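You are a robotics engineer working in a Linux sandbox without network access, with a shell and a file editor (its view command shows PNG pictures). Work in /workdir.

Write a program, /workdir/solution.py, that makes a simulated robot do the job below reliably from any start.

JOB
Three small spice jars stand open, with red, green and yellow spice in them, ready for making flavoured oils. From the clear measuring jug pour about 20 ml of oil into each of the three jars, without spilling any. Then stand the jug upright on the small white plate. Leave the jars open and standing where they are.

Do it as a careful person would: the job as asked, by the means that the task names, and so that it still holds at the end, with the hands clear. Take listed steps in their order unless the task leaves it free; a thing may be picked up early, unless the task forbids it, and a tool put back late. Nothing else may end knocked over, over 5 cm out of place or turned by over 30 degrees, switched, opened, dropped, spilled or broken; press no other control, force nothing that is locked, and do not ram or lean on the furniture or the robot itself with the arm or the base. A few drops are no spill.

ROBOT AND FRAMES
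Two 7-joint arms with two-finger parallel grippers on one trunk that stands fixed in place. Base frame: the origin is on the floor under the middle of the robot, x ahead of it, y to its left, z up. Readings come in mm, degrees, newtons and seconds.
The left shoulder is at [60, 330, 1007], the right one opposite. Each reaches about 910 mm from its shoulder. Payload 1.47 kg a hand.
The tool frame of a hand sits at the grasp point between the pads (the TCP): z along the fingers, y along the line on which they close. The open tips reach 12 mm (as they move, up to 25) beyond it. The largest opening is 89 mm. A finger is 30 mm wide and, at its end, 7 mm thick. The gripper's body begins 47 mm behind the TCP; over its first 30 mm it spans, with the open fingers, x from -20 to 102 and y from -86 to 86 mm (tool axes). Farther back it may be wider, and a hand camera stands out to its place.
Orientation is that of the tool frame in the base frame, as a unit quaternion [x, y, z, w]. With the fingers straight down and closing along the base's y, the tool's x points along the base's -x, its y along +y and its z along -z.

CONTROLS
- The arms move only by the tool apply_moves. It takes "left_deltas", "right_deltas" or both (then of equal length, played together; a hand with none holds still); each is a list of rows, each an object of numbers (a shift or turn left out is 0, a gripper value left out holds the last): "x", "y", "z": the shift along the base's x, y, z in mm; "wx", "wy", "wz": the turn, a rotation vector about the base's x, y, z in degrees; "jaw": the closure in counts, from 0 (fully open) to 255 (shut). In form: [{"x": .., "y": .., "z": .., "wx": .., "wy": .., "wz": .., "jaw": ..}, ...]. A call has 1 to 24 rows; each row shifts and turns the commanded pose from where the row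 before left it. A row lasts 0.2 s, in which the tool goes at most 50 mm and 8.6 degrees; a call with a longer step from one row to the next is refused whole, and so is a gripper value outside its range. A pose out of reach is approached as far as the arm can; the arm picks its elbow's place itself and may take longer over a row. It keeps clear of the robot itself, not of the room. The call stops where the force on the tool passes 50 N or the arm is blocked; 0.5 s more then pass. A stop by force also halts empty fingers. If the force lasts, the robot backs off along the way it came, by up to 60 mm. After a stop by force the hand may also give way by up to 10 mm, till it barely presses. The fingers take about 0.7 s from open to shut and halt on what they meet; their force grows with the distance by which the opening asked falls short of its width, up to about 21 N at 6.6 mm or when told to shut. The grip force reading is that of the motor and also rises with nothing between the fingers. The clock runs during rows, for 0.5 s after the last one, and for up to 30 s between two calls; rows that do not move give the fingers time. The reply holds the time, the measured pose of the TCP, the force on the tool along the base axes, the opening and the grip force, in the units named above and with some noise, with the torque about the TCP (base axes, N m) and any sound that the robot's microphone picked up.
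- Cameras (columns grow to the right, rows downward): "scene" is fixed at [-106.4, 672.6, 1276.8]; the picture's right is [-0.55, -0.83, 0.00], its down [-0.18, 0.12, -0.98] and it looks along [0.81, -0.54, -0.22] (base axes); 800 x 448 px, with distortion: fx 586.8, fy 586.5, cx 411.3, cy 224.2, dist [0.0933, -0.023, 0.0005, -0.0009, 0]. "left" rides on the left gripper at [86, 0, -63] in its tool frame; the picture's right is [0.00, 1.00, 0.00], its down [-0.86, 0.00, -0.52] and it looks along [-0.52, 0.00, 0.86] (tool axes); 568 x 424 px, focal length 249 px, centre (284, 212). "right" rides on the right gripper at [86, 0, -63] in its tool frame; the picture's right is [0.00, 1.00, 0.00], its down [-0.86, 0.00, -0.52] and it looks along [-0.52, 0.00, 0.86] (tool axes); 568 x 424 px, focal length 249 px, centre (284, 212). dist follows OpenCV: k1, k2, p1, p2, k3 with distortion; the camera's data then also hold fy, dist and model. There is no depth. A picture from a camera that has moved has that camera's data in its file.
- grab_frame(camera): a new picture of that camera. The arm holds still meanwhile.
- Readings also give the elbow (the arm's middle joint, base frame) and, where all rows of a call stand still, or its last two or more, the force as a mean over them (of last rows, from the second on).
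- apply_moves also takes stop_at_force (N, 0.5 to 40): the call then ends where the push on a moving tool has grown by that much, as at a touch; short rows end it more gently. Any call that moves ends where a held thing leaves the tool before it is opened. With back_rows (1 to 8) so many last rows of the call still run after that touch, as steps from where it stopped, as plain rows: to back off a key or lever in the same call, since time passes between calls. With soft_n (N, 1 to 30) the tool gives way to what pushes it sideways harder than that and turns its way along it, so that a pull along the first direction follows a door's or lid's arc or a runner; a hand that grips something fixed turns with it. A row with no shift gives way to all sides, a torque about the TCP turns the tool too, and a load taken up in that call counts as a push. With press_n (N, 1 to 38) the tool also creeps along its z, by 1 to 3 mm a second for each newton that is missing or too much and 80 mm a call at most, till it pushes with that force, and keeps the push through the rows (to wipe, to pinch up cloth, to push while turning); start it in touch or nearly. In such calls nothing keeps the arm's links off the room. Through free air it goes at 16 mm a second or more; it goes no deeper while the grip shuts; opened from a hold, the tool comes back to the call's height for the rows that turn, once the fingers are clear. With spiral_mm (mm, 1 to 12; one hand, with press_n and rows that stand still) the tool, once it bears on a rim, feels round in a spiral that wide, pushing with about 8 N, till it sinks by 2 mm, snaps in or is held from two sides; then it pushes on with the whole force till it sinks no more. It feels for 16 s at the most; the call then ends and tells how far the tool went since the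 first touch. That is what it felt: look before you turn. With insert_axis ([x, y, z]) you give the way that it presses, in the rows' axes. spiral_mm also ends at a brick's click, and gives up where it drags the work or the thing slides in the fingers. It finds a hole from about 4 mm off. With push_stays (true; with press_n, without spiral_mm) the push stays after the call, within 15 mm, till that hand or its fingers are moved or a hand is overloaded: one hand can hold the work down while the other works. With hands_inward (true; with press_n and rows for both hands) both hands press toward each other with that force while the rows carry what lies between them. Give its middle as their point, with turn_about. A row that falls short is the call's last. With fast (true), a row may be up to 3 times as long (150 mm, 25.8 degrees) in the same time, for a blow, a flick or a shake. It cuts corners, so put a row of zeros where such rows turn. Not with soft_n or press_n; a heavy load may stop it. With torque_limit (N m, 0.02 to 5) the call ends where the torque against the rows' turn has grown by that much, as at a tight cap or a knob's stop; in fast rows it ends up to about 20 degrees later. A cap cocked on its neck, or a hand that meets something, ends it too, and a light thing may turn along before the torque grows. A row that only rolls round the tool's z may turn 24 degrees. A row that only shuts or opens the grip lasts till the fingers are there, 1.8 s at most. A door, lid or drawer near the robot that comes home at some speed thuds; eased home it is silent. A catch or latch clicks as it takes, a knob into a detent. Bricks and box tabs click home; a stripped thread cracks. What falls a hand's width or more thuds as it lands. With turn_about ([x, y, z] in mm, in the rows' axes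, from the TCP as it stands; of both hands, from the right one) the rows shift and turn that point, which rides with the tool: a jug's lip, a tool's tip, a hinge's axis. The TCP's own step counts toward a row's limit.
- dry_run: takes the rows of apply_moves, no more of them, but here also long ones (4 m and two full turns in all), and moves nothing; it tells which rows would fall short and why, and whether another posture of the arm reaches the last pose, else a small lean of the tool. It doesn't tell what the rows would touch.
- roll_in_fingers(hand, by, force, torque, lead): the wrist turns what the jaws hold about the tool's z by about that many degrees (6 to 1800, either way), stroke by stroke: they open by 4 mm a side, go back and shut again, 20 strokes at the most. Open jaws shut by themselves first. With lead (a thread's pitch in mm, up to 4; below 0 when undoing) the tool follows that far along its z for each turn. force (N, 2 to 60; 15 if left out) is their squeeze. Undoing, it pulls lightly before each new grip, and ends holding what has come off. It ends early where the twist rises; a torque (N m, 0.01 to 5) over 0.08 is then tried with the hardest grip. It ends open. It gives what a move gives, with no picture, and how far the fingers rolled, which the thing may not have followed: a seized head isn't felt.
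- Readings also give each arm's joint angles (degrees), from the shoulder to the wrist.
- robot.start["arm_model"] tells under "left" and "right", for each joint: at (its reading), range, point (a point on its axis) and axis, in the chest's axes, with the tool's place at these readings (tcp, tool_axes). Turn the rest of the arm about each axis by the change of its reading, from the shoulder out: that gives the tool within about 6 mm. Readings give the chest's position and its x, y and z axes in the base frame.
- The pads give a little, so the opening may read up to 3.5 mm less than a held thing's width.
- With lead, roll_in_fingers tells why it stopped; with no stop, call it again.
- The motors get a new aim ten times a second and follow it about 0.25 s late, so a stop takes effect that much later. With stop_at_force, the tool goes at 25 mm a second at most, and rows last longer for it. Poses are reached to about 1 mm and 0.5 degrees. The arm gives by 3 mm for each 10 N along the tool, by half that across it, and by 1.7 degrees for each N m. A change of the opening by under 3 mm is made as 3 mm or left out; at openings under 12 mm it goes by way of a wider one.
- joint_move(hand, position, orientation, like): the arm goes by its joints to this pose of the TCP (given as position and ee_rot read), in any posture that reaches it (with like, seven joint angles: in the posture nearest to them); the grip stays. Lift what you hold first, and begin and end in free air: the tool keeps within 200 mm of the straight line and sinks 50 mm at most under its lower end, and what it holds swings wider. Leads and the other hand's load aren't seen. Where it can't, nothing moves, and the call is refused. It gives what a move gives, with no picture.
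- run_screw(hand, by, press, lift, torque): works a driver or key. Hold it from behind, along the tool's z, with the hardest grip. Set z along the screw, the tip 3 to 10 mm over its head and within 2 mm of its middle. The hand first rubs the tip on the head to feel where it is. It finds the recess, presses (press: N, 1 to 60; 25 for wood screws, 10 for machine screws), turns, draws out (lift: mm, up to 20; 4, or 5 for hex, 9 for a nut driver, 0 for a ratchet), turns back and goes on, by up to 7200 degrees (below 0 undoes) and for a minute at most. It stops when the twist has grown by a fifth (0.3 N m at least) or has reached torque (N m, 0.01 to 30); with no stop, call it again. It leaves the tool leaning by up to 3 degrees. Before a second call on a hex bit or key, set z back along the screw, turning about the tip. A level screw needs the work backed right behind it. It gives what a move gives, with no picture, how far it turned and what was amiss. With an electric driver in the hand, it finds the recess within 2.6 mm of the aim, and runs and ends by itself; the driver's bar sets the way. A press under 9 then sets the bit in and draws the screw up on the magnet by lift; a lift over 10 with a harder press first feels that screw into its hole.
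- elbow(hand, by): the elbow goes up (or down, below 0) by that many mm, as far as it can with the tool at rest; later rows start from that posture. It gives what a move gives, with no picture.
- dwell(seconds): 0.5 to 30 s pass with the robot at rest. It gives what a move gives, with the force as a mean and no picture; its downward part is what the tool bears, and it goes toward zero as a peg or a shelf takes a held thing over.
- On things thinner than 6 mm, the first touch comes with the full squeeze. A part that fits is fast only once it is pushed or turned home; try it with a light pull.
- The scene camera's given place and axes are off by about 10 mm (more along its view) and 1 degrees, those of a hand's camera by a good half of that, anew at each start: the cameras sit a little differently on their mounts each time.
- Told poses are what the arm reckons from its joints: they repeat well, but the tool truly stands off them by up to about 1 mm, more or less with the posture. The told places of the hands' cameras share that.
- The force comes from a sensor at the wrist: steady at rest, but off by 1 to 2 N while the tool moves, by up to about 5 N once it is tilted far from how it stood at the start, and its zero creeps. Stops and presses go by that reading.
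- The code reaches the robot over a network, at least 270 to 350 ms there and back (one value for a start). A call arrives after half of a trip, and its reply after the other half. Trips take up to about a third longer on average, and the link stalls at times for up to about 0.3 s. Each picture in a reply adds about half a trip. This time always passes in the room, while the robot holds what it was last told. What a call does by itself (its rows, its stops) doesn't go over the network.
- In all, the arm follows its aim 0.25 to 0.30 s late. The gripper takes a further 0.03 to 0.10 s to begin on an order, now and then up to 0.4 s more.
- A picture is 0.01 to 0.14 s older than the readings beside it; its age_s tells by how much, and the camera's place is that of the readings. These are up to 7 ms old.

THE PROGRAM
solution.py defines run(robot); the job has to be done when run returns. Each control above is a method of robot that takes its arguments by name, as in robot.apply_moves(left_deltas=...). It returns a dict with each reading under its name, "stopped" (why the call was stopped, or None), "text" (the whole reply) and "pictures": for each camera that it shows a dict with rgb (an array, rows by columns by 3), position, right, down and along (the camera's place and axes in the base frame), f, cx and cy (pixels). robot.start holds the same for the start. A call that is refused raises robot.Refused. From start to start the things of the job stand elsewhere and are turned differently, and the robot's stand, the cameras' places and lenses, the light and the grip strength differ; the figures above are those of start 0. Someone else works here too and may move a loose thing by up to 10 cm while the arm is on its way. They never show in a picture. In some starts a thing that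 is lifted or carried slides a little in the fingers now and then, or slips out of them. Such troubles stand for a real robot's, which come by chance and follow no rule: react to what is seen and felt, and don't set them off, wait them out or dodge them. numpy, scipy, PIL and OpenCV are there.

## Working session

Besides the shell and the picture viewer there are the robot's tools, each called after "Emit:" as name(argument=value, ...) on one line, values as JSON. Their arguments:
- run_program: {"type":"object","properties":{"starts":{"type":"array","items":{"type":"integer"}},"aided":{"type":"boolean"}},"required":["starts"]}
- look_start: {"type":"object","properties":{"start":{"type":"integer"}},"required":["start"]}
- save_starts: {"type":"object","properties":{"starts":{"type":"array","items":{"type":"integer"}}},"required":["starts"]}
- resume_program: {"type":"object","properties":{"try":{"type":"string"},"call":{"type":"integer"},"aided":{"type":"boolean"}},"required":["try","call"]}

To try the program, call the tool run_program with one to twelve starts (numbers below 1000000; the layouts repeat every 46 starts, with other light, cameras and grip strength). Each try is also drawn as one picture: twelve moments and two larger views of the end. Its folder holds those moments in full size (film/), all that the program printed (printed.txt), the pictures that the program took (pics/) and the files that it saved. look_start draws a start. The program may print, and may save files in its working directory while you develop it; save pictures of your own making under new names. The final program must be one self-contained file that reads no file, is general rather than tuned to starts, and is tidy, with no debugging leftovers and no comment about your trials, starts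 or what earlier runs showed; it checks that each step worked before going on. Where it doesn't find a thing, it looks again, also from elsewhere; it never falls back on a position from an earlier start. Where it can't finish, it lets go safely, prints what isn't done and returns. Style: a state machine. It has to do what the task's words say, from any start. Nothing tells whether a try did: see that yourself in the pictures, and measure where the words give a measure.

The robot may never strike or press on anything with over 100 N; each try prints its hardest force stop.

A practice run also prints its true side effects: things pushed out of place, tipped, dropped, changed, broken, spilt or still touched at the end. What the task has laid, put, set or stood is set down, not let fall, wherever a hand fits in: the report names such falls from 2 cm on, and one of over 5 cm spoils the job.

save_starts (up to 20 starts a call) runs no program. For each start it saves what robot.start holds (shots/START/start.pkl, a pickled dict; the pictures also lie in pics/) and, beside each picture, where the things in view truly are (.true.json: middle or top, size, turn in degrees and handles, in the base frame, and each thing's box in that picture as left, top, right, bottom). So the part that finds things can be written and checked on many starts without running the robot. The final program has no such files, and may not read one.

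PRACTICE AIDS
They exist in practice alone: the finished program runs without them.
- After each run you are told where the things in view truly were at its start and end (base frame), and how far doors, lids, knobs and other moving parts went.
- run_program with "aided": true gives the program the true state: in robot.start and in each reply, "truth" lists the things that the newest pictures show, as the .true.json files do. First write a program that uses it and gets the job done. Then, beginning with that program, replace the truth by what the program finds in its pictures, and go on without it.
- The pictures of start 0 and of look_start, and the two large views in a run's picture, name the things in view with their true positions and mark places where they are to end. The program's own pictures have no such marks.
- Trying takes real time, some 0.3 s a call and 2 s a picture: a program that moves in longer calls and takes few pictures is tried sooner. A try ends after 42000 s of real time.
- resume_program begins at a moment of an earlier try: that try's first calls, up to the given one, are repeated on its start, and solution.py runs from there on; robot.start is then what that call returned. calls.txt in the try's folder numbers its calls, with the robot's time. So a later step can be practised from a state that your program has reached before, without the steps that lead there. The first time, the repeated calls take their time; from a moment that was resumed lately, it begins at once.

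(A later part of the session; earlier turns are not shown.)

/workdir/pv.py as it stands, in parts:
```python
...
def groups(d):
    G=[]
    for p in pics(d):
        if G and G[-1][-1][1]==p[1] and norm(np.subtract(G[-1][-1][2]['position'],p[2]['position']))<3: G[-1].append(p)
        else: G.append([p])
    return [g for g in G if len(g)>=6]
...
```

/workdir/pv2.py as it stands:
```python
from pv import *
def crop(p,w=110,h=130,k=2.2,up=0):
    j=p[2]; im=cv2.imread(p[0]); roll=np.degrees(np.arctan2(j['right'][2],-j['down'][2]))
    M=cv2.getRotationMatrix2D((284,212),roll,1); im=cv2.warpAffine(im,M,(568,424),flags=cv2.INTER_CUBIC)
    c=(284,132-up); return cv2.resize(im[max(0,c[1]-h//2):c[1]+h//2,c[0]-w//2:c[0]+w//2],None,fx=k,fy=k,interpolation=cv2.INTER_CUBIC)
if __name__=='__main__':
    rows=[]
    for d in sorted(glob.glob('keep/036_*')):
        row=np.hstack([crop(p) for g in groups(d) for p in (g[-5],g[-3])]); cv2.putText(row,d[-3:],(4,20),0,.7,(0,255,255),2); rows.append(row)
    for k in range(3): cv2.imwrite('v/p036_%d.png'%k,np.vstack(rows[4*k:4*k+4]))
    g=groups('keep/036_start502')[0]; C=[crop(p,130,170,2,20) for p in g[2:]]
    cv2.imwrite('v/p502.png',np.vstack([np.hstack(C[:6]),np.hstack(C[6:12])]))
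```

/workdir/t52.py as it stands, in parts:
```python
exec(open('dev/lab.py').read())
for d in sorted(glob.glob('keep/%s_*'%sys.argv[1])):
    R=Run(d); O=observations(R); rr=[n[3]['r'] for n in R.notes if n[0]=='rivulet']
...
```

```bash
cd /workdir; cat src/p1*.py src/p6*.py
```

```text
# ------------------------------------------------------------------------ shapes of the things

HANDS = ("left", "right")
OTHER = {"left": "right", "right": "left"}
CAMERA = shift(86, 0, -63) @ turn(y=-31.16) @ turn(z=90)  # axes: right, down, along
JAW_NARROW, JAW_SHUT = 175, 255

# Balls (x, y, z, radius) round the hand, in the tool frame.
HAND_BALLS = np.array([
    [0, 0, 8, 24], [0, 0, -20, 30], [0, 45, -48, 22], [0, -45, -48, 22], [0, 22, -72, 36],
    [0, -22, -72, 36], [0, 15, -115, 42], [0, -15, -115, 42], [0, 0, -155, 45], [0, 0, -200, 45],
    [0, 0, -250, 50], [91, 0, -79, 24], [55, 0, -105, 18], [-42, 0, -95, 26]], float)


def looking(eye, target, heading):
    """The tool pose whose camera looks from eye at target, the picture's top toward heading."""
    along = unit(np.subtract(target, eye))
    right = unit(np.cross(along, heading))
    return pose(eye, np.c_[right, np.cross(along, right), along]) @ inv(CAMERA)


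WORK_AREA = (200, -700), (1120, 680)  # what the arms can reach, as corners in x and y
USUAL_COUNTER_HEIGHT, TALLEST_THING, TAP_HEIGHT = 900.0, 290, 380

Spice = namedtuple("Spice", "hue hue_spread saturation height")
SPICES = {"red": Spice(2, 12, 0.55, 70), "green": Spice(92, 22, 0.35, 66.5),
          "yellow": Spice(37, 7, 0.6, 70)}
JAR_RADIUS, JAR_HEIGHT, LABEL_HEIGHT = 21.5, 100.0, 48.0
PLATE_RADIUS, PLATE_HEIGHT, PLATE_FLOOR = 99.0, 20.0, 7.0
PLATE = [ring(PLATE_RADIUS, PLATE_HEIGHT - 1, 40)]

# The jug's frame: z up its axis from the middle of its base, x toward the handle.
JUG_BODY = np.r_[ring(51, 0, 36), ring(59.8, 145, 48)]
JUG_SPOUT = np.r_[box([-71], (-5, 5), [145]), box([-55], (-24, 24), [145]), [[-58, 0, 120]]]
JUG_HANDLE = [box((59, 98), (-10, 10), (128, 139)), box((90, 102), (-10, 10), (28, 132))]
JUG = [JUG_BODY, JUG_SPOUT] + JUG_HANDLE
POOLS = [np.r_[ring(49, 3, 30), ring(50, depth, 30)] for depth in range(5, 33, 3)]
LIP, WEIR, WALL_SLOPE = np.array([-71.0, 0, 145]), np.array([-55.9, 0, 120]), 0.055
JUG_BALLS = np.concatenate([ring(43 + 0.058 * z, z, 8) for z in (9, 52, 94, 136)]
                           + [[[0, 0, 12], [-60, 0, 135], [96, 0, 40], [96, 0, 127]]])
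JUG_BALLS = np.c_[JUG_BALLS, np.full(len(JUG_BALLS), 14)]

# Weights for the logarithms of red, green and blue. Oil is greenish and so, faintly, is the jug,
# while the stone's pattern nearly cancels.
TINT = np.float32([-0.6, 1, -0.4])
OIL_TINTS = 0.015, 0.045, 0.09, 0.13  # oil lies between the middle two
GLARE = 205  # where a lamp is mirrored this brightly, colours are clipped and their tint flickers


@dataclass(eq=False)
class Grip:
    tool: np.ndarray  # the tool in the standing jug's frame
    held: np.ndarray  # the lifted jug, which sags, in the tool's frame


# The handle is taken from either side, with one finger inside it. The rim is taken from above,
# only to bring the handle within reach.
BAR = shift(96.5, 0, 88)
HANDLE_GRIPS = [Grip(BAR @ tool, inv(tool) @ turn(y=-1.9) @ inv(BAR))
                for tool in (turn(z=side) @ turn(y=-115) @ shift(z=-16) for side in (90, -90))]
RIM_GRIPS = [Grip(tool, inv(tool))
             for tool in (turn(z=side) @ shift(58, 0, 137) @ turn(y=183) @ turn(z=roll)
                          for side in (90, -90) for roll in (90, -90))]
GRIPS = HANDLE_GRIPS + RIM_GRIPS


def slide_between(a, b):
    """How far the jug's lip or base lies apart in two poses."""
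    return norm(placed(a, [LIP, [0, 0, 0]]) - placed(b, [LIP, [0, 0, 0]]), axis=1).max()


DOSE = 20.0  # ml
POUR_TILTS = 0, 20, 40, 52, 58, 62, 70, 79
LIP_HEIGHTS = 185, 160, 105, 50, 25, 12, 12, 12  # over the jar's mouth, at these tilts


def inner_radius(z):
    return 49.3 + WALL_SLOPE * z


def oil_volume(tilt, front=WEIR[2]):
    """The ml in the tilted jug when the oil has crept up the wall to that height."""
    z = np.arange(2.75, LIP[2], 0.5)
    radius = inner_radius(z)
    surface = (front - z) / np.tan(np.radians(tilt)) - inner_radius(front)
    angle = np.arccos(np.clip(-surface / radius, -1, 1))
    return (radius ** 2 * (angle - np.sin(2 * angle) / 2)).sum() * 0.5 / 1000


def brim_tilt(volume):
    """The tilt at which that much oil is just about to run."""
    return brentq(lambda tilt: oil_volume(tilt) - np.clip(volume, 1, 600), 20, 89)


def pouring(mouth, heading, tilt):
    """The pose of the jug with its lip over a jar's mouth and its handle toward the heading."""
    lip = mouth + [0, 0, np.interp(tilt, POUR_TILTS, LIP_HEIGHTS)]
    return shift(*lip) @ turn(z=heading) @ turn(y=-tilt) @ shift(*-LIP)



# ---------------------------------------------------------------------------------- planning

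def jar_parts(jars, level):
    jar = np.r_[ring(JAR_RADIUS + 3, 0, 12), ring(JAR_RADIUS + 3, JAR_HEIGHT, 12)]
    return [jar + [*place, level] for place in jars.values()]


class Room:
    """Where everything stands, and how far points are from it."""

    def __init__(self, counter, jars, plate, jug_place):
        self.counter, self.level = counter, counter.level
        self.jars, self.plate = jars, plate
        self.jug = counter.standing(*jug_place, 0)  # None while a hand holds it
        self.grid = Grid(*WORK_AREA, 10.0)
        known = [(place, 45) for place in jars.values()] + [(plate, 115), (jug_place, 85)]
        self.heights = counter.heights(self.grid, known)
        empty = np.arange(1, 500, 10) > self.heights[..., None]
        self.field = ndimage.distance_transform_edt(empty, sampling=10) + 10  # the map errs wide
        self.wall = max(counter.back, plate[0] + PLATE_RADIUS)

    def mouth(self, colour):
        return np.r_[self.jars[colour], self.level + JAR_HEIGHT]

    def standing(self, jug):
        """The pose in which the jug stands, on the counter or the plate, under the pose given."""
        floor = PLATE_FLOOR * (norm(jug[:2, 3] - self.plate) < 40)
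        return shift(z=floor) @ self.counter.standing(*jug[:2, 3], yaw_of(jug))

    def jar_parts(self):
        return jar_parts(self.jars, self.level)

    def to_things(self, points, but=None):
        """The distance to the wall, the clutter and the jars, but for the jar of one colour."""
        cells = np.moveaxis((points - [*self.grid.low, self.level]) / 10, -1, 0)
        gap = ndimage.map_coordinates(self.field, cells, order=1, mode="nearest")
        for colour in self.jars.keys() - {but}:
            off = points - self.mouth(colour)
            beside = np.hypot(off[..., 0], off[..., 1]) - JAR_RADIUS
            gap = np.minimum(gap, np.hypot(np.maximum(beside, 0), np.maximum(off[..., 2], 0)))
        return np.minimum(gap, self.wall - points[..., 0])

    def distance(self, floor, but=None):
        """The distance function, with all up to that height over the counter taken as solid."""
        def to_anything(points):
            over, before = points[..., 2] - self.level - floor, self.counter.front - points[..., 0]
            return np.minimum(np.maximum(over, before), self.to_things(points, but))

        return to_anything

    def aloft(self):
        """The distance function for long ways: they pass over loose things wherever these are."""
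        return self.distance(JAR_HEIGHT + 5 if self.jug is None else LIP[2])

    def free_places(self):
        """Places on the bare counter with room for the jug."""
        places = self.grid.places[::6, ::6].reshape(-1, 2).astype(float)
        gap = self.to_things(np.c_[places, np.full(len(places), self.level)])
        gap = np.minimum(gap, norm(places - self.plate, axis=1) - PLATE_RADIUS + 30)
        return places[self.counter.on_top(places, 90) & (gap > 115)]


def unknown_room(points):
    """The distance to wherever things may stand, as long as nothing has been seen."""
    x, y, z = np.moveaxis(points, -1, 0) - np.reshape([0, 0, USUAL_COUNTER_HEIGHT], (3, 1, 1))
    low, tall = np.maximum(z - 180, 250 - x), np.maximum(z - TALLEST_THING, 650 - x)
    return np.min([low, tall, np.max([z - TAP_HEIGHT, 560 - x, 420 - y], 0), 870 - x], 0)


def with_jug(held):
    """The balls round a hand that holds the jug at that pose in its tool frame."""
    return np.r_[HAND_BALLS, np.c_[placed(held, JUG_BALLS[:, :3]), JUG_BALLS[:, 3]]]


def grasp_stroke(jug, tool_in_jug):
    """The tool's poses from over the standing jug to its handle, and up with it."""
    tool = jug @ tool_in_jug
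    before = tool @ shift(z=-60)
    return np.array([shift(z=100) @ before, before, tool, shift(z=150) @ tool])


def pour_stroke(mouth, heading, held, shoulder):
    """The tool's poses from where the jug waits, high up and out of the picture, to full tilt."""
    poses = [pouring(mouth, heading, tilt) @ inv(held) for tilt in POUR_TILTS]
    return np.array([shift(*60 * unit((shoulder - mouth)[:2]), 115) @ poses[0], *poses])


def watch_stroke(mouth, bearing, slope, distance, roll):
    """The tool's poses from over a place to that place, from which it sees the jar's mouth."""
    eye = mouth + placed(turn(z=bearing) @ turn(y=-slope), [distance, 0, 0])
    tool = looking(eye, mouth - [0, 0, JAR_HEIGHT - 10], [0, 0, 1])
    tool = tool @ CAMERA @ turn(z=roll) @ inv(CAMERA)
    return np.array([shift(z=60) @ tool, tool])


def dazzled(strokes, mouth, heading, glare):
    """Which watching strokes end with one of those directions behind the spout."""
    spout = placed(pouring(mouth, heading, 68), [WEIR, LIP])
    rays = unit(spout - (strokes[:, -1] @ CAMERA)[:, None, :3, 3])
    return (rays @ glare.T).max((1, 2), initial=-1) > np.cos(np.radians(3.5))


def askance(bearing, heading):
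    """By how many degrees a view from that bearing is off the front of the spout."""
    return np.abs((bearing - heading) % 360 - 180)


def feasible(space, strokes):
    """Which strokes the arm could follow at all: their indices, its postures, and the costs."""
    index, q = space.arm.postures(strokes[:, 0])
    if not len(index):
        return index, np.empty((0, strokes.shape[1], 7)), np.empty(0)
    trails, costs = space.rate(q, strokes[index])
    good = np.isfinite(costs)
    return index[good], trails[good], costs[good]


def least_costs(space, strokes):
    index, _, costs = feasible(space, strokes)
    least = np.full(len(strokes), np.inf)
    np.minimum.at(least, index, costs)
    return least


class Planner:
    """Tells which hand can do what, with which grip."""

    HEADINGS = np.arange(0.0, 360, 15)
    # Ways of watching a jar: the camera's bearing, slope, distance and roll.
    WATCHES = np.array([(bearing, *view, roll) for bearing, roll, view in product(
        HEADINGS, range(-70, 71, 35),
        ((40, 205), (54, 205), (35, 280), (50, 280), (68, 250), (38, 350)))])

    def __init__(self, arms, room):
        self.arms, self.room = arms, room
        self.memory, self.leniency = {}, 4.0
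        self.dead_ends = []  # hand, grip and colour, for each time that there was no way
        self.poor_views = []  # colour and heading, for each pour that could not be seen

    def space(self, hand, on_tool=HAND_BALLS, but=None):
        return Space(self.arms[hand], on_tool, self.room.distance(PLATE_HEIGHT, but))

    def watch_strokes(self, colour):
        return np.array([watch_stroke(self.room.mouth(colour), *watch) for watch in self.WATCHES])

    def pour_strokes(self, hand, held, colour):
        mouth, shoulder = self.room.mouth(colour), self.arms[hand].shoulder
        return np.array([pour_stroke(mouth, heading, held, shoulder) for heading in self.HEADINGS])

    def view_costs(self, heading):
        """How poorly each way of watching shows a pour with that heading."""
        bearings, slopes, distances, rolls = self.WATCHES.T
        aside = askance(bearings, heading)
        costs = (aside / 45) ** 2 + abs(slopes - 50) / 25 + (distances - 205) / 50 + abs(rolls) / 70
        return np.where(aside <= 135, costs, np.inf)

    def remembered(self, key, work_out):
        """A result that holds for as long as the jars stay where they are."""
        key = *key, str(self.room.jars)
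        if key not in self.memory:
            self.memory[key] = work_out()
        return self.memory[key]

    def rate_pours(self, hand, grip, colour):
        """For each heading, the cost of pouring into a jar while the other hand watches."""
        load, watcher, least = with_jug(grip.held), OTHER[hand], np.full(len(self.HEADINGS), np.inf)
        watch, watch_trails, watch_costs = self.remembered(
            (watcher, colour), lambda: feasible(self.space(watcher), self.watch_strokes(colour)))
        if not len(watch):
            return least
        theirs, radii = self.arms[watcher].balls(watch_trails[:, -1], HAND_BALLS)
        strokes = self.pour_strokes(hand, grip.held, colour)
        for k, trail, cost in zip(*feasible(self.space(hand, load, colour), strokes)):
            mine = self.arms[hand].ball_list(trail, load)
            costs = cost + watch_costs + self.view_costs(self.HEADINGS[k])[watch]
            for w in np.argsort(costs)[:min(150, (costs < least[k]).sum())]:
                if gap_between(mine, np.c_[theirs[w], radii]) > 30:
                    least[k] = costs[w]
                    break
        return least

    def pour_costs(self, hand, grip, colour):
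        """The costs of the pours with one grip; infinite if another grip does much better."""
        unseen = sum(3 * (askance(self.HEADINGS + 180, heading) < 25)
                     for jar, heading in self.poor_views if jar == colour)
        options = {key: self.remembered(key, lambda: self.rate_pours(*key)) + unseen
                   + 3 * self.dead_ends.count(key)
                   for key in product(HANDS, HANDLE_GRIPS, [colour])}
        costs = options[hand, grip, colour]
        beaten = any(other.min() + self.leniency < costs.min() for other in options.values())
        return np.where(beaten, np.inf, costs)

    def stands(self, places):
        """Poses of the jug at these places in which it touches nothing."""
        jugs = np.array([self.room.standing(shift(*place) @ turn(z=yaw))
                         for place in places for yaw in self.HEADINGS[::1 + (len(places) > 1)]])
        centres = np.reshape([placed(jug, JUG_BALLS[:, :3]) for jug in jugs],
                             (-1, len(JUG_BALLS), 3))
        return jugs[(self.room.to_things(centres) - JUG_BALLS[:, 3]).min(1) > 12]

    def grasp_costs(self, hand, grip, jugs):
        strokes = np.array([grasp_stroke(jug, grip.tool) for jug in jugs])
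        return least_costs(self.space(hand), strokes)

    def worth(self, hand, grip, colours):
        """How much of what is left to do gets done with that grip, and how easily."""
        if grip in RIM_GRIPS:
            return -10.0
        costs = [self.pour_costs(hand, grip, colour).min() for colour in colours]
        on_plate = self.stands([self.room.plate])
        if np.isfinite(costs).all() and len(on_plate):
            costs.append(self.grasp_costs(hand, grip, on_plate).min())
        return sum(100 / (8 + cost) for cost in costs)

    def grasps(self, colours):
        """The hands and grips that can take the standing jug, the best first."""
        options = [(cost - self.worth(hand, grip, colours), hand, grip)
                   for hand in HANDS for grip in GRIPS
                   if np.isfinite(cost := self.grasp_costs(hand, grip, [self.room.jug])[0])]
        return [option[1:] for option in sorted(options, key=lambda option: option[0])]

    def regrasp_costs(self, jugs, colours):
        """For each pose of the standing jug, how poorly the job could go on from there."""
        costs = [self.grasp_costs(hand, grip, jugs) - worth for hand in HANDS for grip in GRIPS
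                 if len(jugs) and (worth := self.worth(hand, grip, colours)) > 0]
        return np.min(costs, axis=0, initial=np.inf)
```

```bash
cd /workdir; cat > pv3.py <<'E'
from pv2 import *
import sys
tag=sys.argv[1]
rows=[]
for d in sorted(glob.glob('keep/%s_*'%tag)):
    G=groups(d); print(d,[len(g) for g in G])
    G=G[-3:]
    row=np.hstack([crop(p) for g in G for p in (g[-5],g[-3])]); cv2.putText(row,d.split('start')[1],(4,20),0,.7,(0,255,255),2); rows.append(row)
w=max(r.shape[1] for r in rows); rows=[np.pad(r,((0,0),(0,w-r.shape[1]),(0,0))) for r in rows]
for k in range(0,len(rows),4): cv2.imwrite('v/p%s_%d.png'%(tag,k//4),np.vstack(rows[k:k+4]))
E
python3 pv3.py 039
```

```text
keep/039_start552 [23, 10, 10]
keep/039_start557 [18, 10, 10]
keep/039_start560 [20, 10, 10]
keep/039_start565 [26, 10, 10]
keep/039_start568 [22, 10, 15, 22, 10]
keep/039_start575 [25, 10, 10]
keep/039_start580 [22, 10, 10]
keep/039_start583 [24, 10, 10]
keep/039_start586 [22, 10, 10]
keep/039_start594 [7, 23, 10, 10]
keep/039_start596 [23, 10, 10]
keep/039_start597 [24, 10, 10]
```

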